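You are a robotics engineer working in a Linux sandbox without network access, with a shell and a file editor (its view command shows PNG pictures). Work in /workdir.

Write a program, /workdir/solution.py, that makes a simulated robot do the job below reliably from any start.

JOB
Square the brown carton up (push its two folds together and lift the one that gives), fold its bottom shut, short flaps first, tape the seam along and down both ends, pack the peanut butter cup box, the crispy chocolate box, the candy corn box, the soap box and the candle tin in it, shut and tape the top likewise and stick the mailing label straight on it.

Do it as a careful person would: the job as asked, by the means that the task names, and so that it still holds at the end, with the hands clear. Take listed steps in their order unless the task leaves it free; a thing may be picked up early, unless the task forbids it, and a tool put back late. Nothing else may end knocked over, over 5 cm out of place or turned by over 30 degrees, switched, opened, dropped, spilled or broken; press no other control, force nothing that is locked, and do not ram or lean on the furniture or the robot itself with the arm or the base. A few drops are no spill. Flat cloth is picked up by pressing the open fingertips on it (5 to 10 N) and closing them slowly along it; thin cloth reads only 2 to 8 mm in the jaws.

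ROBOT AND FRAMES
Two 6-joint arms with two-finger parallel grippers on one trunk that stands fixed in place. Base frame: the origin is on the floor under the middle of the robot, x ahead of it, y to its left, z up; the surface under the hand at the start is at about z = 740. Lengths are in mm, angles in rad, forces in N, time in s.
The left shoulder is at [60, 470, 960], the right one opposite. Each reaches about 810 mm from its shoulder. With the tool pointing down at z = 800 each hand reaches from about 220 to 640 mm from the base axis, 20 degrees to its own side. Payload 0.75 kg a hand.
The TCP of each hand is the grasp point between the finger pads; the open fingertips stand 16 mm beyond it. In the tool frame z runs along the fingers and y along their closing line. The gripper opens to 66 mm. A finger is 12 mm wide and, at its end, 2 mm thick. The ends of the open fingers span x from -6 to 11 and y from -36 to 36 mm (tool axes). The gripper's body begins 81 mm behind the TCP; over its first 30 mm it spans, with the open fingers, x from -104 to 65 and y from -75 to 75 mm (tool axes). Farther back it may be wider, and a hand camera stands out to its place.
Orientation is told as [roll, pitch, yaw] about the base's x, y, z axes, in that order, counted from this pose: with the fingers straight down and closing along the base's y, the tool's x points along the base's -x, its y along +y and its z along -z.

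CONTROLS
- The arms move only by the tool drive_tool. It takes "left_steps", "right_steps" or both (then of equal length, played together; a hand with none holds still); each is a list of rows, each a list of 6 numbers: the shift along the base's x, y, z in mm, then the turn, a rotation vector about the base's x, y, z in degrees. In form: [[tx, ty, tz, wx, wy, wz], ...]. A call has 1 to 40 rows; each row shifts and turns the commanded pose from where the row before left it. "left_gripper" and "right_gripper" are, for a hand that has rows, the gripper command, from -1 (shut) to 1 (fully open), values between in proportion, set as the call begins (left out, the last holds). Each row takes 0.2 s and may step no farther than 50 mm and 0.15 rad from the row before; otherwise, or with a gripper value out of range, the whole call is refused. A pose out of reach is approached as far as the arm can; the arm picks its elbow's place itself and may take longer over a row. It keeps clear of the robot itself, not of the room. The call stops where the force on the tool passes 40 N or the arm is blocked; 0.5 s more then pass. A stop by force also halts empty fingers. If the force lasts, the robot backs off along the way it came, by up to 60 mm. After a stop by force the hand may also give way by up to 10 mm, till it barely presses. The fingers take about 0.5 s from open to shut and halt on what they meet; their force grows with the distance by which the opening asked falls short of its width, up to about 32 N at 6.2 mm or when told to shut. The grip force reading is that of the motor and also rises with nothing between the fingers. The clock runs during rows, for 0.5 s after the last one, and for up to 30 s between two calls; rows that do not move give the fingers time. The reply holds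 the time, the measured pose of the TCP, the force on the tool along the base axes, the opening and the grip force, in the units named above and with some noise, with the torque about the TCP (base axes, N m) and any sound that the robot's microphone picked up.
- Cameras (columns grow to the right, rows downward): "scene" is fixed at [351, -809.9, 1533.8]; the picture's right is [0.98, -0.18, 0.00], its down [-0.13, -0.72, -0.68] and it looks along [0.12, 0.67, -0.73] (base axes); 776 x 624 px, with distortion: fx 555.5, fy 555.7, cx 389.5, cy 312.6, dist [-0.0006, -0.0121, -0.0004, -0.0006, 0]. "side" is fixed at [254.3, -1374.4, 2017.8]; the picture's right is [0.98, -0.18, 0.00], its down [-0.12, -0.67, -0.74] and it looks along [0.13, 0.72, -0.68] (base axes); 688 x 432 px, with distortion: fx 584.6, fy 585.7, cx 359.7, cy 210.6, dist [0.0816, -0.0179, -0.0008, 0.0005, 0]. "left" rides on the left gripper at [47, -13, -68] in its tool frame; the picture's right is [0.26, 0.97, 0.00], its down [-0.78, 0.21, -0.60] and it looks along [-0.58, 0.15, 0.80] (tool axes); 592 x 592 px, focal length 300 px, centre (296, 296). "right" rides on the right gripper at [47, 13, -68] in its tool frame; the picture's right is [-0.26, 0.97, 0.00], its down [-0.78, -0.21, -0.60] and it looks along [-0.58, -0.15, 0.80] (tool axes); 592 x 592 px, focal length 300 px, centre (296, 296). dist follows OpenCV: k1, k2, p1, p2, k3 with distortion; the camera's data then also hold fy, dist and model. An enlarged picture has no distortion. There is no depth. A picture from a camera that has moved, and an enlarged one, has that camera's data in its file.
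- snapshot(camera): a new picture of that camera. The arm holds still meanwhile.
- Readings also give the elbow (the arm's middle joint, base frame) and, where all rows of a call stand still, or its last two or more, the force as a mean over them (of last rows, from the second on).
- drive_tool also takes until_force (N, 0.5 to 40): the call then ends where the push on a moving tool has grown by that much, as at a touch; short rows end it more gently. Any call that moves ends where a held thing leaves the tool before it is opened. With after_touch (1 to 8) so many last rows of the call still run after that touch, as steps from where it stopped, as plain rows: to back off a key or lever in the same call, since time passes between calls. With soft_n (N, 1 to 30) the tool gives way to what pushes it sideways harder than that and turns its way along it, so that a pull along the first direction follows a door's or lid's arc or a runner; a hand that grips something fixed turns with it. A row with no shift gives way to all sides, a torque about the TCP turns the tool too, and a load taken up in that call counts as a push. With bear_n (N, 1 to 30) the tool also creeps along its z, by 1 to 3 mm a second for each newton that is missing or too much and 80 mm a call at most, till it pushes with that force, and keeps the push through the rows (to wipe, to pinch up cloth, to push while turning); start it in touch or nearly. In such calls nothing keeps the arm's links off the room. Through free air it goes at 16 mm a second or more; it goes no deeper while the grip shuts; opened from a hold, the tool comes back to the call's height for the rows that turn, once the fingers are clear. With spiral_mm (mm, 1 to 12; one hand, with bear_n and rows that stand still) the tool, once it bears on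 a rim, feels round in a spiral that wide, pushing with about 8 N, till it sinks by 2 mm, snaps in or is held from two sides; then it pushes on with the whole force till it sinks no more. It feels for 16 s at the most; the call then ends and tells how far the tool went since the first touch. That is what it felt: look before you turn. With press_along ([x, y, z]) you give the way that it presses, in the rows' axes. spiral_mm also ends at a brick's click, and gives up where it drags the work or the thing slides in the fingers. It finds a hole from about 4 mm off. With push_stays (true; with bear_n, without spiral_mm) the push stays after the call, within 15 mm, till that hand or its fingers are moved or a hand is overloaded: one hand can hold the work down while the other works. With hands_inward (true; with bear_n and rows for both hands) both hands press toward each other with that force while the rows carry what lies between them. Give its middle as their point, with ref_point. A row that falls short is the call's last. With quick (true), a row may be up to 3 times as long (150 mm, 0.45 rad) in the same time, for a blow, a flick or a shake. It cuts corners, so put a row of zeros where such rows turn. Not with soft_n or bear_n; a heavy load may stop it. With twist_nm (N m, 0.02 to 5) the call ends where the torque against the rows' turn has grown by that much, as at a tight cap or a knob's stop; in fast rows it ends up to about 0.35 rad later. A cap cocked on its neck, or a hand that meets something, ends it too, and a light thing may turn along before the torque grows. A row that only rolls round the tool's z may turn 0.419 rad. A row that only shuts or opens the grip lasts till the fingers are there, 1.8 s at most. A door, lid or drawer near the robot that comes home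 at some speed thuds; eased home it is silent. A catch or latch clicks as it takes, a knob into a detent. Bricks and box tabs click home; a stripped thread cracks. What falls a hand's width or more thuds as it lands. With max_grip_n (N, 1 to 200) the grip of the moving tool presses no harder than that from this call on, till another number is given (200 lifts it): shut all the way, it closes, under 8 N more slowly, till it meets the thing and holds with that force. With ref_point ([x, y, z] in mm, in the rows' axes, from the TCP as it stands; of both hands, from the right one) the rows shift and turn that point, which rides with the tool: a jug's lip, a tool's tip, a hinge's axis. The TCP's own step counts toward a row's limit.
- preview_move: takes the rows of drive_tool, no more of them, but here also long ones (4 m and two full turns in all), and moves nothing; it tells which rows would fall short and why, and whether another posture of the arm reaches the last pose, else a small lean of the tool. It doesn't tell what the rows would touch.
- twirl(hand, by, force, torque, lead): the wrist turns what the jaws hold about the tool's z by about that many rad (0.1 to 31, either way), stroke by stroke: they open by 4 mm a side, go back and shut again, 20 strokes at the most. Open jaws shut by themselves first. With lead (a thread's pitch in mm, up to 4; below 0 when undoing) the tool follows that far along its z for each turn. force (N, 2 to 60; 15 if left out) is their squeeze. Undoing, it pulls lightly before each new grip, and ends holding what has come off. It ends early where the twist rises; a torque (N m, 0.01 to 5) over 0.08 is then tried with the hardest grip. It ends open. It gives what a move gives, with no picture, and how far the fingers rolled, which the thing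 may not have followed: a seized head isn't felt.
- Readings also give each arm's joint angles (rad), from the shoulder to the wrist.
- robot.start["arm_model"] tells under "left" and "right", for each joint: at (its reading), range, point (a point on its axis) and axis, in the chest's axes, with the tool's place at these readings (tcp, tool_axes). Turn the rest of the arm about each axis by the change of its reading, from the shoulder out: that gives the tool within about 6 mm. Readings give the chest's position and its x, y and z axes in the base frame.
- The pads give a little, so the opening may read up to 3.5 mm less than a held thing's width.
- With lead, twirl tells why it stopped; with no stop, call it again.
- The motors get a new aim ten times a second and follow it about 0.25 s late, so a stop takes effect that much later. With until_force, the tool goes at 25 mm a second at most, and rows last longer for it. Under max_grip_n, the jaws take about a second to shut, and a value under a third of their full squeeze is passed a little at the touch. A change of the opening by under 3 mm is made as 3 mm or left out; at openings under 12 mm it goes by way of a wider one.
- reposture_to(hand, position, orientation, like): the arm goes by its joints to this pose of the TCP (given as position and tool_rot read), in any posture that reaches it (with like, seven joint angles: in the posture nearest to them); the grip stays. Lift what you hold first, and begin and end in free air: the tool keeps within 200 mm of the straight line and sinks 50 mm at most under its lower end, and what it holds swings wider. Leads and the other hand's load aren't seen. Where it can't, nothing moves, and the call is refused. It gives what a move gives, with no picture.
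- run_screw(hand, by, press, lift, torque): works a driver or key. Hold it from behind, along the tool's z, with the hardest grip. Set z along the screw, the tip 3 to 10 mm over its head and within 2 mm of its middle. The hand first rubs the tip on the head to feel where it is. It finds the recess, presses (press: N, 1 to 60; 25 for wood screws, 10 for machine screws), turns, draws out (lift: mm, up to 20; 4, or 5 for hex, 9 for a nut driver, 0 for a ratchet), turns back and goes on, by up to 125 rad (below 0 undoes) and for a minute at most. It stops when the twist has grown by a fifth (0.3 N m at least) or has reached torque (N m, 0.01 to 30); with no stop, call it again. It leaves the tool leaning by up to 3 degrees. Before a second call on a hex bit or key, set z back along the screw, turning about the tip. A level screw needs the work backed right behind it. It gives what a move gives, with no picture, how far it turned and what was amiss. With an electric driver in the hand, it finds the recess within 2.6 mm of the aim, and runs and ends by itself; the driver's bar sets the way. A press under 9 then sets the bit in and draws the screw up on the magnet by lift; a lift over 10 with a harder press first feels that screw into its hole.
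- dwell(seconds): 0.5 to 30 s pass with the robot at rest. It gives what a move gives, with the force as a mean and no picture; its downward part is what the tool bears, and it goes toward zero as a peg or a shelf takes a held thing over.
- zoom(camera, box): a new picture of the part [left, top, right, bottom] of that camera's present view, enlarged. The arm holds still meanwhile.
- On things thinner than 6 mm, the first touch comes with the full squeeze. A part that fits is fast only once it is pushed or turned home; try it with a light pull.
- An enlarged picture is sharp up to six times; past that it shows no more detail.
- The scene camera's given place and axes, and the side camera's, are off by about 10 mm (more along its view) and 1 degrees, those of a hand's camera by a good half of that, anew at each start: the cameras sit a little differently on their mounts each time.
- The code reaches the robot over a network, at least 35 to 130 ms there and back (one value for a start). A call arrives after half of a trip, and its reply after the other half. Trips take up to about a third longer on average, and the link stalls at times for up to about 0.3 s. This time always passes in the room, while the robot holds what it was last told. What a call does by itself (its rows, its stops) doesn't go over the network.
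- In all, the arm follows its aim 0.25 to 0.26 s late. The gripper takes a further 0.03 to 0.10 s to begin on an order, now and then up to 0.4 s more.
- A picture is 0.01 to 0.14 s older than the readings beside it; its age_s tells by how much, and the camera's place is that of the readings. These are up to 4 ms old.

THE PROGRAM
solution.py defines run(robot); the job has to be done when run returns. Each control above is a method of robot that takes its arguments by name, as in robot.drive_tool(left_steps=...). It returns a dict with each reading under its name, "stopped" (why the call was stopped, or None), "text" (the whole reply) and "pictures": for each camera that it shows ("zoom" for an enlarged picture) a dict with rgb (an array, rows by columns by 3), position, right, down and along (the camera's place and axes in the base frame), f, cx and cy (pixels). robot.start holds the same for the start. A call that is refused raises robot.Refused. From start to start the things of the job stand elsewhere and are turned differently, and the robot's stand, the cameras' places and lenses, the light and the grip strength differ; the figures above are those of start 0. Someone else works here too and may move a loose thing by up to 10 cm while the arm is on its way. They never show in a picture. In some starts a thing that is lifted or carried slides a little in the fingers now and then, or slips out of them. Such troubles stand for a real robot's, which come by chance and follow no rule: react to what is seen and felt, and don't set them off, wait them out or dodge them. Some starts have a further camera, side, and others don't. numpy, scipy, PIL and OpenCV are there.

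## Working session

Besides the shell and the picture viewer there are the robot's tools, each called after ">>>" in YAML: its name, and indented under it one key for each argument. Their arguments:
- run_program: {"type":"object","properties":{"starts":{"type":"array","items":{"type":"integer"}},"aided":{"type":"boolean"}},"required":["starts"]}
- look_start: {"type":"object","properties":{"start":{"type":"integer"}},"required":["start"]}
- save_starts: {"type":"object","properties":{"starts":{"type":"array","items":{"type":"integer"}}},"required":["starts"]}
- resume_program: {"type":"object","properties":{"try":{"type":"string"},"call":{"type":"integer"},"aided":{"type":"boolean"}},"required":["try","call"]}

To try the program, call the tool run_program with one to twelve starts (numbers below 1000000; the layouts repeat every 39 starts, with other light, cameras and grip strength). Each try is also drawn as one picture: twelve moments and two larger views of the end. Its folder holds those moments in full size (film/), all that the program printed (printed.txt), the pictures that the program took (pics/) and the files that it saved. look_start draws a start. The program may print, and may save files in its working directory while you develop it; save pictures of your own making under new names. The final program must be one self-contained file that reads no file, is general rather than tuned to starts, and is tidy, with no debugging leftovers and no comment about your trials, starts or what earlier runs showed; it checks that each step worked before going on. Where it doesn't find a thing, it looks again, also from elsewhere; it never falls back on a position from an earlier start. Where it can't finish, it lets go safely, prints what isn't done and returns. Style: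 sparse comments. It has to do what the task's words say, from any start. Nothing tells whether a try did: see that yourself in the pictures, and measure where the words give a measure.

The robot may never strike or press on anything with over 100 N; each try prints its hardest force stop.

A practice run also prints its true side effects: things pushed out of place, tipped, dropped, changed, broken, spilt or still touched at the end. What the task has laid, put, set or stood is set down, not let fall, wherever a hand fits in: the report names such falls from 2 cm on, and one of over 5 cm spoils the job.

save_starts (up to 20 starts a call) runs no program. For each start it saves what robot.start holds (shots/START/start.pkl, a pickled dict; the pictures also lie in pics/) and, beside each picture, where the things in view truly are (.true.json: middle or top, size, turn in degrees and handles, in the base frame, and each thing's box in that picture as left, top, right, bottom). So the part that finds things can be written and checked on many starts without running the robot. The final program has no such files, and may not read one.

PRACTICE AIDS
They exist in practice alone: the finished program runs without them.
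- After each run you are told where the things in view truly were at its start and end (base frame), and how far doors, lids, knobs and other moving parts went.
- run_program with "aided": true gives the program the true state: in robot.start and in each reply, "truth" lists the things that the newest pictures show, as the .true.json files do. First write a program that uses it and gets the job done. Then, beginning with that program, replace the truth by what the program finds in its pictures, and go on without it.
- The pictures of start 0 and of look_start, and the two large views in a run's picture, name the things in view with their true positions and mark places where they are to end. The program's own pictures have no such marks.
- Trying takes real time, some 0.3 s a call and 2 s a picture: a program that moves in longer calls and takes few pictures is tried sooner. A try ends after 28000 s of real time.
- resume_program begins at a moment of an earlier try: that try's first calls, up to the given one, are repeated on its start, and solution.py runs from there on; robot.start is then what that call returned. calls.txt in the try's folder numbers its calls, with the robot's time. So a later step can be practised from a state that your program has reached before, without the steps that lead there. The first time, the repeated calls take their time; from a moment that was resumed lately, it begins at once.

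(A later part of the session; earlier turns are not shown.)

```bash
cd /workdir && cat src/a_geometry.py src/b_rig.py
```

```text
"""Squares, tapes, packs and labels the carton with both arms. Lengths in mm, angles in degrees (joints in rad)."""
import collections
import contextlib
import copy
import functools
import itertools

import cv2
import numpy as np
from scipy.optimize import least_squares, minimize
from scipy.spatial.transform import Rotation


class Trouble(Exception):
    """A step did not work."""


# ---------------------------------------------------------------- geometry

X, Y, Z = np.eye(3)
ZERO = np.zeros(3)
HANDS = ('left', 'right')
SIDE = {'left': 1, 'right': -1}
DOWN, FORWARD = np.diag([-1.0, 1.0, -1.0]), np.diag([1.0, -1.0, -1.0])
norm = np.linalg.norm


def vec(*values):
    return np.array(values, float)


def unit(v):
    return np.asarray(v, float) / norm(v)


def sin(degrees):
    return np.sin(np.radians(degrees))


def cos(degrees):
    return np.cos(np.radians(degrees))


def wrap(degrees, period=360):
    return (degrees + period / 2) % period - period / 2


def cross(a, b):
    return np.array([a[1] * b[2] - a[2] * b[1], a[2] * b[0] - a[0] * b[2], a[0] * b[1] - a[1] * b[0]])


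def from_rotvec(w):
    return cv2.Rodrigues(np.asarray(w, float))[0]


def to_rotvec(R):
    return Rotation.from_matrix(R).as_rotvec()


def rot(axis, degrees):
    return from_rotvec(unit(axis) * np.radians(degrees))


def aim(z, x=None, y=None):
    """Tool axes with the fingers along z and the x or y axis as near as can be to the one given."""
    z = unit(z)
    y = unit(cross(z, x) if y is None else y - z * (y @ z))
    return np.column_stack([cross(y, z), y, z])


def steps(first, last, size):
    return np.linspace(first, last, max(1, int(np.ceil(abs(last - first) / size))) + 1)


class Pose:
    """Place and axes of the TCP, with the force that the hand is to exert."""

    def __init__(self, p, R, F=ZERO):
        self.p, self.R, self.F = np.asarray(p, float), R, np.asarray(F, float)

    def __add__(self, shift):
        return Pose(self.p + shift, self.R, self.F)

    def at(self, point):
        return self.p + self.R @ point

    def __matmul__(self, other):
        return Pose(self.at(other.p), self.R @ other.R)

    @property
    def reverse(self):
        return Pose(-self.p @ self.R, self.R.T)

    def back(self, distance):
        return Pose(self.p - distance * self.R[:, 2], self.R)


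TIP = vec(4, 0, 16)


def placed(p, R, F=ZERO, point=TIP):
    """The pose that puts a point of the tool at p."""
    return Pose(p - R @ point, R, F)


# ---------------------------------------------------------------- arm model

SHOULDER = {h: vec(60, 470 * SIDE[h], 960) for h in HANDS}
MIRROR = {'left': vec(-1, 1, 1, -1, 1, -1), 'right': np.ones(6)}
LOWEST = vec(-3.054, -1.815, 0.035, -3.054, -1.833, -3.054)
HIGHEST = vec(3.054, 1.222, 3.107, 3.054, 2.199, 3.054)
UPPER_ARM, FOREARM, WRIST, REACH = vec(60, 0, 300), 300, 200, 590
STIFFNESS = vec(70, 300, 230, 60, 100, 8) * 1e3
FRICTION = vec(3, 1.5, 5.5, 3.5, 4.3, 3.5) / 1e3
GEAR_LOSS = vec(0.3, 0.6, 0.6, 0.3, 0.3, 0.3)
SAG = vec(0, 39, 19, 86, 20, 0) / 1e6


def chain(hand, q):
    """TCP, tool axes, and a point and the direction of each joint's axis."""
    q = q * MIRROR[hand]
    frames = [np.eye(3)]
    for axis, angle in zip((Z, Y, Y, Z, Y, Z), q):
        frames.append(frames[-1] @ from_rotvec(axis * angle))
    shoulder = SHOULDER[hand]
    elbow = shoulder + frames[2] @ UPPER_ARM
    wrist = elbow + FOREARM * frames[3][:, 2]
    axes = np.array([frame[:, k] for frame, k in zip(frames[1:], (2, 1, 1, 2, 1, 2))]) * MIRROR[hand][:, None]
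    return wrist + WRIST * frames[6][:, 2], frames[6], np.array([shoulder, shoulder, elbow, wrist, wrist, wrist]), axes


def forward(hand, q):
    return Pose(*chain(hand, q)[:2])


def stretch(hand, pose):
    return norm(pose.at(-WRIST * Z) - SHOULDER[hand])


def inverse(hand, pose, near=None):
    """Joint angles, in the wrist posture nearest to the given ones; out of reach the arm is straight."""
    w = pose.at(-WRIST * Z) - SHOULDER[hand]
    upper = norm(UPPER_ARM)
    d = np.clip(norm(w), 60, upper + FOREARM - 0.5)
    slope = np.arctan2(np.hypot(w[0], w[1]), w[2])
    q1 = np.arctan2(w[1], w[0])
    q2 = slope - np.arccos((upper ** 2 + d * d - FOREARM ** 2) / (2 * upper * d)) - np.arctan2(*UPPER_ARM[::2])
    q3 = slope + np.arccos((FOREARM ** 2 + d * d - upper ** 2) / (2 * FOREARM * d)) - q2
    M = (from_rotvec(Z * q1) @ from_rotvec(Y * (q2 + q3))).T @ pose.R
    postures = [MIRROR[hand] * vec(q1, q2, q3, np.arctan2(s * M[1, 2], s * M[0, 2]),
                                   s * np.arccos(np.clip(M[2, 2], -1, 1)), np.arctan2(s * M[2, 1], -s * M[2, 0]))
                for s in (1, -1)]
    if near is None:
        return postures[0]
    for q in postures:
        q[3::2] += 2 * np.pi * np.round((near - q)[3::2] / (2 * np.pi))
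    return min(postures, key=lambda q: np.abs(q - near).sum())


def joint_room(q):
    return min((q - LOWEST).min(), (HIGHEST - q).min())


def deflection(hand, q, loads):
    """How far the soft joints give under the arm's own weight and under (force, tool point) loads."""
    p, R, points, axes = chain(hand, q)
    weights = np.array([points[3]] * 3 + [p - 100 * R[:, 2]] * 3)
    total = -SAG * np.cross(axes, weights - points)[:, 2]
    for force, point in loads:
        total += np.cross(axes, p + R @ point - points) @ force / STIFFNESS
    return total


def shoulder_moment(hand, q, loads=()):
    """The weight that the shoulder has to lift, in kg m."""
    p, R, points, axes = chain(hand, q)
    masses = [(1.16, points[2]), (0.55, points[3]), (1.12, p - 100 * R[:, 2])]
    masses += [(-force[2] / 9.81, p + R @ point) for force, point in loads]
    return sum(mass * cross(point - points[1], -Z) @ axes[1] for mass, point in masses) / 1000


MOUNT_AT = {h: vec(47.55, -12.6 * SIDE[h], -67.77) for h in HANDS}
MOUNT_AXES = {h: Rotation.from_matrix([[0.2561 * s, -0.7757, -0.5768], [0.9666, 0.2055 * s, 0.1528 * s],
                                       [0, -0.5967, 0.8025]]).as_matrix() for h, s in SIDE.items()}


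class Calibration:
    """How an arm differs from its readings: in the joints' offsets, the camera's mount and the shoulder's stand."""
    SPREAD = np.r_[np.radians([1.2, 0.3, 0.3, 3, 1.5, 2]), 5, 4, 6, np.radians([0.4] * 3), 4, 4, 3, np.radians([0.4] * 3)]

    def __init__(self, hand, errors=np.zeros(18)):
        self.hand, self.errors = hand, errors
        self.offsets, mount_shift, mount_turn, shift, turn = np.split(errors * self.SPREAD, [6, 9, 12, 15])
        self.mount = Pose(MOUNT_AT[hand] + mount_shift, from_rotvec(mount_turn) @ MOUNT_AXES[hand])
        self.stand = placed(SHOULDER[hand] + shift, from_rotvec(turn), point=SHOULDER[hand])

    def forward(self, q):
        return self.stand @ forward(self.hand, q)

    def inverse(self, pose, near=None):
        return inverse(self.hand, self.stand.reverse @ pose, near)


# ---------------------------------------------------------------- motion

class Arm:
    """Turns true poses into commands, allowing for the joints' offsets, softness and friction."""

    def __init__(self, hand, reply):
        self.hand = hand
        self.true = Calibration(hand)
        self.point, self.loads = TIP, []
        self.read(reply)
        self.restart()

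    def read(self, reply):
        self.angles = np.delete(reply[self.hand + '_joint angles'], 2)
        self.opening = reply[self.hand + '_opening']
        self.reading = Pose(reply[self.hand + '_position'],
                            Rotation.from_euler('xyz', reply[self.hand + '_tool_rot']).as_matrix() @ DOWN)

    def restart(self):
        self.sent, self.goal, self.q = self.reading, self.pose, self.angles + self.true.offsets
        self.lead, self.trim, self.adrift = np.zeros(6), ZERO, True

    def recalibrate(self, true):
        self.q, self.true = self.q + true.offsets - self.true.offsets, true
        self.goal = true.forward(self.q)

    @property
    def pose(self):
        return self.true.forward(self.angles + self.true.offsets)

    @property
    def tip(self):
        return self.pose.at(self.point)

    @property
    def error(self):
        return self.goal.at(self.point) - self.tip

    @property
    def skew(self):
        return np.degrees(norm(to_rotvec(self.goal.R @ self.pose.R.T)))

    def command(self, goal, q):
        """The push is cut down where a joint would give so far that the arm counts as blocked."""
        for share in steps(1, 0.5, 0.04):
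            give = deflection(self.hand, q, self.loads + [(-share * goal.F, self.point)])
            ahead = self.lead * (FRICTION + GEAR_LOSS * np.abs(give)) - give
            if np.abs(ahead[:5]).max() < 0.105:
                break
        return forward(self.hand, q + ahead - self.true.offsets)

    def check(self, path):
        q = self.q
        for goal in path:
            q = self.true.inverse(goal, q)
            if joint_room(q) < -0.05 or stretch(self.hand, goal) > REACH + 30:
                raise Trouble(f'the {self.hand} hand cannot reach {goal.p.round()}')

    def row(self, goal):
        q = self.true.inverse(goal + self.trim, self.q)
        self.lead = np.where(np.abs(q - self.q) > 0.0015, np.sign(q - self.q), self.lead)
        self.goal, self.q = goal, q
        command = self.command(goal, q)
        row = np.r_[command.p - self.sent.p, np.degrees(to_rotvec(command.R @ self.sent.R.T))]
        row /= max(1, norm(row[:3]) / 49.5, norm(row[3:]) / 8.5)
        row = np.r_[row[:3].round(1), row[3:].round(2)]
        self.sent = Pose(self.sent.p + row[:3], from_rotvec(np.radians(row[3:])) @ self.sent.R)
        return row.tolist()

    def between(self, a, b, share):
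        R = from_rotvec(to_rotvec(b.R @ a.R.T) * share) @ a.R
        start = a.at(self.point)
        return placed(start + (b.at(self.point) - start) * share, R, a.F + (b.F - a.F) * share, self.point)


def by_hand(make):
    return {h: make(h) for h in HANDS}


class Rig:
    def __init__(self, robot):
        self.robot = robot
        self.arms = by_hand(lambda h: Arm(h, robot.start))
        self.heard = ''

    def call(self, control, **arguments):
        try:
            reply = getattr(self.robot, control)(**arguments)
        except self.robot.Refused as refusal:
            self.halt(refusal)
        if control != 'snapshot':
            for arm in self.arms.values():
                arm.read(reply)
                arm.adrift |= 'out of reach' in reply['text']
            self.heard += reply.get('heard') or ''
        return reply

    def halt(self, reason):
        for arm in self.arms.values():
            arm.restart()
        raise Trouble(str(reason))

    def drive(self, paths, **options):
        rows = {h + '_steps': [self.arms[h].row(goal) for goal in path] for h, path in paths.items()}
        if stopped := self.call('drive_tool', **rows, **options)['stopped']:
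            self.halt(stopped)

    def move(self, ways, speed=28, turn=6, **options):
        """Straight lines through the poses given for each hand; speed and turn are per row."""
        ways = {h: [self.arms[h].goal] + (way if isinstance(way, list) else [way]) for h, way in ways.items()}
        paths = {h: [] for h in ways}
        for i in range(1, max(map(len, ways.values()))):
            legs = {h: (way[min(i, len(way)) - 1], way[min(i, len(way) - 1)]) for h, way in ways.items()}
            count = int(np.ceil(max(max(norm(b.p - a.p) / speed, norm(b.F - a.F) / 2.5, 0.1,
                                        np.degrees(norm(to_rotvec(b.R @ a.R.T))) / turn) for a, b in legs.values())))
            for h, leg in legs.items():
                paths[h] += [self.arms[h].between(*leg, (k + 1) / count) for k in range(count)]
        for h, path in paths.items():
            self.arms[h].check(path)
        for i in range(0, max(map(len, paths.values())), 40):
            self.drive({h: path[i:i + 40] for h, path in paths.items()}, **options)

    def swing(self, goals, turn=7.5, arch=0, **options):
        """A move by the joints into the usual wrist posture, lifted where the fingertips would dip."""
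        turns = {h: self.arms[h].true.inverse(goal) - self.arms[h].q for h, goal in goals.items()}
        shares = steps(0, 1, 0.08 / (np.abs(list(turns.values())).max() + 1e-6))[1:]

        def on_way(h, share):
            arm = self.arms[h]
            pose = arm.true.forward(arm.q + share * turns[h])
            dip = min(arm.goal.at(TIP)[2], goals[h].at(TIP)[2]) - pose.at(TIP)[2]
            return pose + (max(0, dip) + arch * sin(180 * share)) * Z
        for h in goals:
            self.arms[h].trim = ZERO
        self.move({h: [on_way(h, share) for share in shares] for h in goals}, 42, turn, **options)

    def reposture(self, hand, goal):
        """A move by the robot's own planner; after it, the commanded pose is known exactly."""
        arm = self.arms[hand]
        q = arm.true.inverse(goal)
        arm.lead, arm.trim = np.zeros(6), ZERO
        command = arm.command(goal, q)
        position, angles = command.p.round(1), Rotation.from_matrix(command.R @ DOWN).as_euler('xyz').round(4)
        reply = self.call('reposture_to', hand=hand, position=position.tolist(), orientation=angles.tolist(),
                          like=np.insert(q - arm.true.offsets, 2, 0).round(3).tolist())
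        if reply['stopped']:
            self.halt(reply['stopped'])
        arm.goal, arm.q, arm.adrift = goal, arm.true.inverse(goal, arm.angles), False
        arm.sent = Pose(position, Rotation.from_euler('xyz', angles).as_matrix() @ DOWN)

    def correct(self, hand, axes=np.eye(3), gain=0.7):
        """Takes a part of the present error along the given axes into the coming rows."""
        arm, axes = self.arms[hand], np.reshape(axes, (-1, 3))
        arm.trim = np.clip(arm.trim + gain * axes.T @ (axes @ arm.error), -20, 20)

    def settle(self, hands, tolerance=2.0, axes=np.eye(3)):
        for _ in range(3):
            off = [h for h in hands if norm(np.reshape(axes, (-1, 3)) @ self.arms[h].error) > tolerance]
            if not off:
                return
            for h in off:
                self.correct(h, axes)
            self.drive({h: [self.arms[h].goal] for h in off})

    def grip(self, hands, opening, rows=2, **options):
        orders = {h + '_gripper': min(1.0, opening / 33 - 1) for h in hands}
        self.drive({h: [self.arms[h].goal] * rows for h in hands}, **orders, **options)

    def wait(self, seconds):
        self.call('dwell', seconds=seconds)
```

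```bash
cd /workdir && cat src/c1_things.py src/c2_vision.py src/c3_models.py
```

```text
# ---------------------------------------------------------------- the things

TABLE, BOARD = 740, 746
PLATFORM_EDGE, PLATFORM_TOP = 182, 833
TOOL_BOARD, TREAT_BOARD = (165, 140), (160, 100)
HALF_N, HALF_T, HALF_DEPTH, SKIN, FLAP = 86.5, 121.5, 50.5, 2, 86
HALF_FLAT, HALF_OPEN = 205, 137
FOOTPRINT = (HALF_N + SKIN, HALF_T + SKIN)
RIM = {'bottom up': 927, 'upright': 843}
HEIGHT = {'flat': 760, 'tube': 917, 'bottom up': 1013, 'on its side': 917, 'upright': 929}
LYING_Z = 828.5
GUN_Z, ROLLER, ROLL, ROLL_AT = 775, 12.5, 54, vec(-105, 59.5, 0)
LABEL, LABEL_Z = (114, 76), 821

Treat = collections.namedtuple('Treat', 'name length width height colour n t base offset lean')
TREATS = [Treat('peanut butter cup box', 110, 52, 28, 'teal', -33, 32, 0, 0, 0),
          Treat('crispy chocolate box', 105, 50, 26, 'green', 33, 42, 0, 0, 0),
          Treat('candy corn box', 85, 50, 30, 'yellow', 33, 42, 26, 0, 0),
          Treat('soap box', 75, 50, 30, 'purple', -33, 70, 28, 17, 0),
          Treat('candle tin', 54, 54, 36, 'orange', -33, 0, 28, 0, 8)]


class Place:
    """A spot on the table with a heading. The carton's axes are n (across the seam), t (along it) and z."""

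    def __init__(self, x, y, yaw):
        self.c, self.yaw, self.R = vec(x, y, 0), yaw, rot(Z, yaw)
        self.n, self.t = self.R[:, 0], self.R[:, 1]

    def __repr__(self):
        return f'({self.c[0]:.1f}, {self.c[1]:.1f}) turned {self.yaw:.1f}'

    @property
    def values(self):
        return vec(*self.c[:2], self.yaw)

    def at(self, n=0, t=0, z=0):
        return self.c + self.R @ vec(n, t, z)

    def world(self, points):
        return self.c + points @ self.R.T

    def local(self, points):
        return (points - self.c) @ self.R

    def moved(self, n=0, t=0, turn=0):
        return Place(*self.at(n, t)[:2], self.yaw + turn)

    def toward(self, other, share):
        return Place(*(self.values + (other.values - self.values) * share))

    def near(self, other, distance, turn):
        return norm(self.c - other.c) <= distance and abs(wrap(self.yaw - other.yaw)) <= turn

    def tip(self, p, R, F=ZERO, point=TIP):
        return placed(self.at(*p), self.R @ R, self.R @ F, point)

    def corners(self, half):
        return self.world(vec([1, 1, 0], [-1, 1, 0], [-1, -1, 0], [1, -1, 0]) * vec(*half, 0))

    def gap(self, half, points):
        """How far the points lie outside the rectangle that is centred here; below zero inside."""
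        d = np.abs(self.local(points)[..., :2]) - half
        return norm(np.maximum(d, 0), axis=-1) + np.minimum(d.max(-1), 0)


def apart(a, half_a, b, half_b):
    """The gap between two rectangles."""
    return max((np.abs(p.local(q.at())[:2]) - half_p - np.abs(p.R.T @ q.R)[:2, :2] @ half_q).max()
               for p, half_p, q, half_q in ((a, half_a, b, half_b), (b, half_b, a, half_a)))


# ---------------------------------------------------------------- cameras

# Logarithms of red to green, blue to green and brightness, each less that of the table.
PALETTE = {'wood': (0, 0, 0), 'grey': (-0.18, 0.27, 0), 'white': (-0.2, 0.33, 0.55), 'dark': (-0.19, 0.37, -0.9),
           'orange': (0.44, -0.42, -0.3), 'teal': (-0.9, 0.26, -0.55), 'green': (-0.31, 0.11, 0.21),
           'yellow': (-0.01, -1.03, -0.17), 'purple': (-0.04, 0.72, -0.3)}
FINGERTIP = vec([-1, 33, 15.1], [9, 33, 15.1], [9, 34.5, 15.1], [-1, 34.5, 15.1])


def tints(rgb):
    r, g, b = np.moveaxis(np.log(np.float32(rgb) + 10), -1, 0)
    return np.stack([r - g, b - g, (r + g + b) / 3], -1)


def sample(image, at):
    """The image's values at these pixels; zero outside it."""
    return cv2.remap(image, np.float32(at.real), np.float32(at.imag), cv2.INTER_LINEAR)


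class View:
    """A picture of a hand's camera, with the joint angles at which it was taken. Pixels are complex numbers."""

    def __init__(self, arm, picture):
        self.hand, self.rgb, self.opening = arm.hand, picture['rgb'], arm.opening
        self.f, self.middle = picture['f'], complex(picture['cx'] - 0.5, picture['cy'] - 0.5)
        axes = Rotation.from_matrix(np.column_stack([picture[k] for k in ('right', 'down', 'along')])).as_matrix()
        tool = placed(vec(*picture['position']), axes @ MOUNT_AXES[self.hand].T, point=MOUNT_AT[self.hand])
        self.angles = inverse(self.hand, tool, arm.angles)
        self.adjust(arm.true)

    def adjust(self, true):
        self.tool = true.forward(self.angles + true.offsets)
        self.eye = self.tool @ true.mount

    def within(self, frame):
        """The same picture, with the camera's pose told in another frame."""
        view = copy.copy(self)
        view.eye = frame.reverse @ self.eye
        return view

    def pixels(self, x, y, z):
        return (x + 1j * y) / np.maximum(z, 1) * self.f + self.middle

    def project(self, points):
        return self.pixels(*np.moveaxis((points - self.eye.p) @ self.eye.R, -1, 0))

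    def rays(self, pixels):
        """Directions in the camera's own axes."""
        d = (pixels - self.middle) / self.f
        return np.column_stack([d.real, d.imag, np.ones(len(d))]) / np.hypot(abs(d), 1)[:, None]

    def prepare(self, fingers, wood):
        """Works out the picture's lines at five scales, as harmonics of their direction, and its colours."""
        self.free = 1 - np.float32(cv2.dilate(fingers, np.ones((9, 9)))) * (self.opening > 60)
        self.tints, self.likenesses = tints(cv2.pyrDown(self.rgb)) - wood, {}
        smooth = cv2.GaussianBlur(np.log(np.float32(self.rgb) + 16), (0, 0), 1)
        slopes = (((cv2.Sobel(smooth, -1, 1, 0) + 1j * cv2.Sobel(smooth, -1, 0, 1)) / 8) ** 2).mean(2)
        strength, across = np.sqrt(abs(slopes)), np.exp(0.5j * np.angle(slopes))
        grid = np.add.outer(1j * np.arange(slopes.shape[0]), np.arange(slopes.shape[1]))
        crest = (strength >= sample(strength, grid + across)) & (strength > sample(strength, grid - across))
        floor = 0.004 + np.minimum(cv2.GaussianBlur(strength, (0, 0), 9), 0.03)
        weight = crest * self.free * np.clip((strength - floor) / 0.016, 0, 1)
        lines = np.complex64(np.dstack([-weight * across ** 2, weight * across ** 4])).view(np.float32)
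        self.lines = [2.5 * cv2.GaussianBlur(lines, (0, 0), 1)]
        for _ in range(4):
            self.lines.append(2 * cv2.pyrDown(self.lines[-1]))
        return self

    def line_at(self, at, way, level=0):
        """Near 1 where a line runs that way through the pixel."""
        turn, lines = (way + 1e-9) / (way + 1e-9).conj(), sample(self.lines[level], at / 2 ** level).view(np.complex64)
        return np.clip((lines[..., 0] / turn + lines[..., 1] / turn ** 2).real / 2, -0.2, 1)

    def colour_at(self, at, colour):
        """Near 1 where the pixel is more like that colour than like the others."""
        if not self.likenesses:
            odds = {name: np.exp(-(((self.tints - tint) / (0.15, 0.2, 0.42)) ** 2).sum(2) / (1 + 2 * norm(tint[:2]) ** 2))
                    for name, tint in PALETTE.items()}
            total = sum(odds.values()) + 0.002
            self.likenesses.update({name: np.float32(self.free[::2, ::2] * odd / total) for name, odd in odds.items()})
        return sample(self.likenesses[colour], at / 2)


def fingers_in(views):
    """Where the open fingers are in the pictures of one hand: they stay dark in nearly all of them."""
    bright = np.sort([view.rgb.max(2) for view in views], axis=0)[-2]
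    return cv2.medianBlur(np.uint8(bright < 0.45 * np.percentile(bright, 75)), 5)


def wood_in(views, fingers):
    """The colour of the table's middle, as one hand's camera shows it."""
    points = np.stack(np.meshgrid(np.arange(380, 620, 8), np.arange(-200, 200, 8), TABLE), -1).reshape(1, -1, 3)
    found = [sample(view.rgb, view.project(points))[sample(1 - fingers, view.project(points)) > 0] for view in views]
    return np.median(tints(np.concatenate(found)), axis=0)


def match_misfit(views, fingers):
    """A function that gives, in pixels, how far the views disagree on the points that they have in common."""
    sift, found, rows = cv2.SIFT_create(1200, contrastThreshold=0.02), [], []
    for view in views:
        mask = 1 - cv2.dilate(fingers[view.hand], np.ones((11, 11)))
        points, looks = sift.detectAndCompute(cv2.cvtColor(view.rgb, cv2.COLOR_RGB2GRAY), mask)
        found.append((view.rays(np.array([complex(*point.pt) for point in points])), looks))
    for (i, (rays_a, a)), (j, (rays_b, b)) in itertools.combinations(enumerate(found), 2):
        rows += [np.r_[i, j, rays_a[best.queryIdx], rays_b[best.trainIdx]]
                 for best, second in cv2.BFMatcher().knnMatch(a, b, k=2) if best.distance < 0.7 * second.distance]
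    rows = np.array(rows)
    i, j = rows[:, :2].astype(int).T

    def misfit():
        C, R = np.array([view.eye.p for view in views]), np.array([view.eye.R for view in views])
        a, b = np.einsum('nij,nj->ni', R[i], rows[:, 2:5]), np.einsum('nij,nj->ni', R[j], rows[:, 5:])
        normal_a, normal_b = np.cross(C[j] - C[i], a), np.cross(C[j] - C[i], b)
        return views[0].f * (normal_a * b).sum(1) / np.sqrt((normal_a ** 2 + normal_b ** 2).sum(1))
    return misfit


def fingertip_misfit(view, fingers, side):
    """A function that gives, in pixels, how far a fingertip's outline lies from where it is expected."""
    def corners(back=ZERO):
        return view.project(view.tool.p + ((FINGERTIP + back) * (1, side, 1)) @ view.tool.R.T)
    way = corners().mean() - corners(vec(-4, 7, -36)).mean()
    ways = way / abs(way) * np.exp(1j * np.radians([-45, -15, 15, 45]))
    dark = np.argwhere(fingers) @ (1j, 1)
    extent = (dark[abs(dark - corners().mean()) < 75, None] / ways).real.max(0)
    return lambda: (corners()[:, None] / ways).real.max(0) - extent


def outline_misfit(view, model, place):
    """A function that gives, in pixels, how far the thing's edges lie from the picture's lines when it is shifted."""
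    edges = model.seen_edges(place.local(view.eye.p))[::2]
    if not len(edges):
        return lambda shift: []
    at, ahead = view.project(place.world(edges)).T
    across, offsets = 1j * (ahead - at) / (abs(ahead - at) + 1e-9), np.arange(-4, 4.1, 0.25)
    strength = view.line_at(at[:, None] + across[:, None] * offsets, (ahead - at)[:, None])
    best = (strength * np.exp(-offsets ** 2 / 24)).argmax(1)
    keep = (strength[np.arange(len(best)), best] > 0.55) & (abs(offsets[best]) < 4)
    points, at, across = edges[keep, 0], (at + across * offsets[best])[keep], across[keep]
    return lambda shift: ((view.project(Place(*(place.values + shift)).world(points)) - at) / across).real


def calibrated(views, fingers, start, things=()):
    """Calibrations that make the views agree with each other, with the fingertips and with the (model, place) given."""
    matched = match_misfit(views, fingers)
    tips = [fingertip_misfit(next(view for view in views if view.hand == h), fingers[h], side)
            for h in HANDS for side in (1, -1)]

    def adjust(x):
        true = {h: Calibration(h, errors) for h, errors in zip(HANDS, np.split(x[:36], 2))}
        for view in views:
            view.adjust(true[view.hand])
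        return true, x[36:].reshape(-1, 3)

    def misfit(x):
        shifts = adjust(x)[1] - before
        return np.concatenate([matched()] + [outline(shifts[k]) for k, outline in outlines])

    x = np.r_[start['left'].errors, start['right'].errors, np.zeros(3 * len(things))]
    for scale in (2, 1.5, 1, 0.7, 0.5, 0.5) if things else (20, 12, 6, 3, 1.5, 1, 0.7, 0.5):
        before = adjust(x)[1]
        outlines = [(k, outline_misfit(view, model, Place(*(place.values + before[k]))))
                    for k, (model, place) in enumerate(things) for view in views]
        weight = 0.5 / scale / (1 + (misfit(x) / scale) ** 2)
        x = least_squares(lambda x: np.r_[misfit(x) * weight, x[:36], x[36:] / 100, np.ravel([tip() for tip in tips])],
                          x, max_nfev=4).x
    true = adjust(x)[0]
    if (abs(matched()) < 1).sum() < 200:
        raise Trouble('the pictures of the hands do not agree')
    return true


# ---------------------------------------------------------------- models, and how they fit the pictures

class Block:
    def __init__(self, centre, half, axes=np.eye(3)):
        self.centre, self.half, self.axes = vec(*centre), vec(*half), axes

    def edges(self):
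        """Points along the edges, each with a second one that gives the direction."""
        found = []
        for k in np.flatnonzero(self.half > 5):
            along = np.roll(vec(1, 0, 0), k) * self.half
            count = int(np.ceil(self.half[k] / 4))
            line = ((np.arange(count) * 2 + 1) / count - 1)[:, None] * along
            corners = np.roll(vec([0, 1, 1], [0, 1, -1], [0, -1, 1], [0, -1, -1]), k, 1) * self.half
            points = (corners[:, None] + line).reshape(-1, 3)
            found.append(np.stack([points, points + unit(along)], 1))
        return self.centre + np.concatenate(found) @ self.axes.T

    def hides(self, points, eye):
        start, way = (eye - self.centre) @ self.axes, (points - eye) @ self.axes + 1e-9
        a, b = (0.3 - self.half - start) / way, (self.half - 0.3 - start) / way
        enters, leaves = np.minimum(a, b).max(1), np.maximum(a, b).min(1)
        return (enters < leaves) & (enters < 1) & (leaves > 0)

    def top(self, share=0.75):
        """Points spread over the upper face."""
        grid = [(x, y, 1) for x in np.linspace(-share, share, 5) for y in np.linspace(-share, share, 3)]
        return self.centre + (np.array(grid) * self.half) @ self.axes.T


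def circle(centre, radius):
    angles = steps(0, 360, 460 / radius)[1:, None] + vec(0, 1)
    return vec(*centre) + radius * np.stack([cos(angles), sin(angles), 0 * angles], -1)


class Drum(Block):
    def __init__(self, centre, radius, half_height):
        super().__init__(centre, (0.75 * radius, 0.75 * radius, half_height))
        self.radius = radius

    def edges(self):
        return np.concatenate([circle(self.centre + s * self.half * Z, self.radius) for s in (1, -1)])


class Model:
    """A thing's blocks, further edges and coloured spots, in its own axes; its parts have to be seen by themselves."""

    def __init__(self, blocks=(), edges=(), parts=(), **spots):
        self.blocks, self.parts, self.spots = blocks, parts, spots
        self.edges = np.concatenate([block.edges() for block in blocks] + list(edges))
        points = self.edges[:, 0]
        self.radius = np.sqrt((points[:, :2] ** 2).sum(1).mean())
        self.length = np.ptp(points[:, 0])
        self.top = vec(*(points.min(0) + points.max(0))[:2] / 2, points[:, 2].max())

    def seen_edges(self, eye):
        hidden = [block.hides(self.edges[:, 0], eye) for block in self.blocks]
        return self.edges[~np.any(hidden + [np.zeros(len(self.edges), bool)], 0)]


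def evidence(views, model, places, blur, thin=1):
    """For each place (x, y, yaw): how many of the model's points the pictures bear out, and how many are in view."""
    found, seen = np.zeros((2, len(places)))
    c, s, zero = cos(places[:, 2]), sin(places[:, 2]), np.zeros(len(places))
    moves = np.array([[c, -s, zero, places[:, 0]], [s, c, zero, places[:, 1]], [zero, zero, zero + 1, zero]])
    for view in views:
        eye = Place(*places.mean(0)).local(view.eye.p)
        camera = np.float32(view.eye.R.T @ (moves.transpose(2, 0, 1) - view.eye.p[:, None] * (0, 0, 0, 1)))

        def pixels(points):
            return view.pixels(*(camera[..., :3] @ np.float32(points.T) + camera[..., 3:]).transpose(1, 0, 2))
        edges = model.seen_edges(eye)[::thin]
        if len(edges):
            at = pixels(edges[:, 0])
            level = int(np.clip(np.log2(blur * view.f / norm(edges[:, 0].mean(0) - eye)) + 0.5, 0, 4))
            found += view.line_at(at, pixels(edges[:, 1]) - at, level).sum(1)
            seen += sample(view.free, at).sum(1)
        for colour, points in model.spots.items():
            weight = max(2, 2 * blur - 2) / thin
            found += weight * view.colour_at(pixels(points), colour).sum(1)
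            seen += weight * sample(view.free, pixels(points)).sum(1)
    return found, seen


def merit(views, model, places, blur, thin=1):
    found, seen = evidence(views, model, np.reshape(places, (-1, 3)), blur, thin)
    return found - 0.2 * seen


def support(views, model, place):
    """The share of the model that the pictures bear out."""
    found, seen = evidence(views, model, place.values[None], 1.5)
    return found[0] / max(seen[0], 0.4 * len(model.edges))


def around(values, reach, turn, step, radius):
    spans = [step * np.arange(-int(r / step), int(r / step) + 1) for r in (reach, reach, np.radians(turn) * radius)]
    return values + np.stack(np.meshgrid(*spans), -1).reshape(-1, 3) * (1, 1, np.degrees(1 / radius))


def refined(views, model, values, step, turning=True):
    while step > 0.4:
        step /= 2
        places = around(values, 2.01 * step, np.degrees(2.01 * step / model.radius) * turning, step, model.radius)
        values = places[merit(views, model, places, max(step, 1)).argmax()]
    return values


def search(views, model, guess, reach, turn, tries=3):
    """The place within reach and turn of the guess that the pictures bear out best."""
    step = np.clip(reach / 4, 4, 10)
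    places = around(guess.values, reach, turn, step, model.radius)
    parts = np.array_split(places, len(places) // 3000 + 1)
    merits = np.concatenate([merit(views, model, part, 0.8 * step, 1 + len(model.edges) // 150) for part in parts])
    results = []
    for _ in range(tries):
        best = places[merits.argmax()]
        results.append(refined(views, model, best, step, turn > 0))
        merits[norm((places - best) * (1, 1, np.radians(model.radius)), axis=1) < 2.5 * step] = -np.inf
    best = Place(*max(results, key=lambda values: merit(views, model, values, 1)[0]))
    slid = np.array([best.moved(*shift).values for d in range(-18, 19) for shift in ((d, 0), (0, d))])
    return Place(*refined(views, model, slid[merit(views, model, slid, 1).argmax()], 1, turn > 0))


def best_value(views, make, place, values, blur):
    """The value for which the model that is made from it fits best."""
    return max(values, key=lambda value: merit(views, make(value), place.values, blur)[0])


def best_pose(views, model, make, values):
    """The values, within 15 of those given, for which the model fits best at the pose that is made from them."""
    offsets = np.array(list(itertools.product(range(-2, 3), repeat=len(values))))
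    for step in (4, 2, 1, 0.5):
        values = max(values + step * offsets,
                     key=lambda v: merit([view.within(make(*v)) for view in views], model, ZERO, max(step, 1))[0])
    return values, support([view.within(make(*values)) for view in views], model, Place(0, 0, 0))


FLAPS = list(itertools.product(('short', 'long'), HANDS))


def carton_model(shape, slant, angles):
    """The twelve plates; the angles are those of the flaps at the upper or the near end."""
    standing, blocks = shape in RIM, []
    turn = np.eye(3) if standing else rot(Y, -90)
    centre = Z * (RIM[shape] - HALF_DEPTH if standing else TABLE + 4 + 85 * sin(slant))
    skew, other_end = vec(sin(slant), -cos(slant), 0), 90 * (shape in ('on its side', 'upright'))
    for kind, hand in FLAPS:
        s = SIDE[hand]
        along, middle, outward, half, hinge = ((Y, 85 * s * skew, s * X, 120, HALF_DEPTH) if kind == 'long' else
                                               (skew, 120 * s * Y, s * cross(Z, skew), 85, HALF_DEPTH - 4))
        middle = middle + SKIN * outward
        plates = [(middle, Z, half, HALF_DEPTH)]
        for end, angle in ((1, angles[kind, hand]), (-1, other_end)):
            way = end * cos(angle) * Z - sin(angle) * outward
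            plates.append((middle + end * hinge * Z + FLAP / 2 * way, way, half - 2, FLAP / 2))
        blocks += [Block(centre + turn @ at, (width, length, SKIN), turn @ np.column_stack([along, way, cross(along, way)]))
                   for at, way, width, length in plates]
    return Model(blocks)


def treat_model(treat, level):
    centre, half = (0, 0, level + treat.height / 2), vec(treat.length, treat.width, treat.height) / 2
    block = Drum(centre, *half[1:]) if treat.length == treat.width else Block(centre, half)
    return Model([block], **{treat.colour: block.top()})


def treat_turn(treat):
    """How far to either side a search has to turn it."""
    return 90 * (treat.length > treat.width)


def board_model(half):
    block = Block((0, 0, BOARD - 3), (*half, 3))
    return Model([block], grey=block.top(0.9))


def label_model():
    label, feeder = Block((0, 0, LABEL_Z), (*vec(*LABEL) / 2, 0.4)), Block((26, 0, 783), (59, 60, 37))
    margin = [(x, y, LABEL_Z) for x in (-20, 10, 40, 70) for y in (-50, 50)] + [(72, 0, LABEL_Z)]
    return Model([label, feeder], white=label.top(), dark=np.array(margin))


def table_edge_model():
    return Model(edges=[Block((0, 0, TABLE), (0, 450, 0)).edges()[::4]])


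def gun_model():
    handle, face = Block((-230, 33, GUN_Z), (64, 10, 14)), ROLL_AT + (GUN_Z + 24) * Z
    return Model([handle], [circle(face, ROLL), circle(face, 37.5), circle(face * Z + Z, ROLLER - 0.5)],
                 [Model([handle], dark=handle.top()[1::3])],
                 orange=circle(face, 46)[::2, 0], dark=np.r_[handle.top()[1::3], circle(face, 26)[::2, 0]])


def held_gun_model():
    blocks = [Drum(ROLL_AT, ROLL, 24), Drum(ZERO, ROLLER, 24), Block((-230, 33, 0), (64, 10, 14))]
    return Model(blocks, [circle(ROLL_AT + 24 * Z, 37.5)], orange=np.r_[tuple(circle(ROLL_AT + z * Z, 50)[::4, 0] for z in (-19, 19))])


def stuck_label_model(z):
    label = Block((0, 0, z), (*vec(*LABEL) / 2, 0.4))
    return Model([label], white=label.top(0.9))
```

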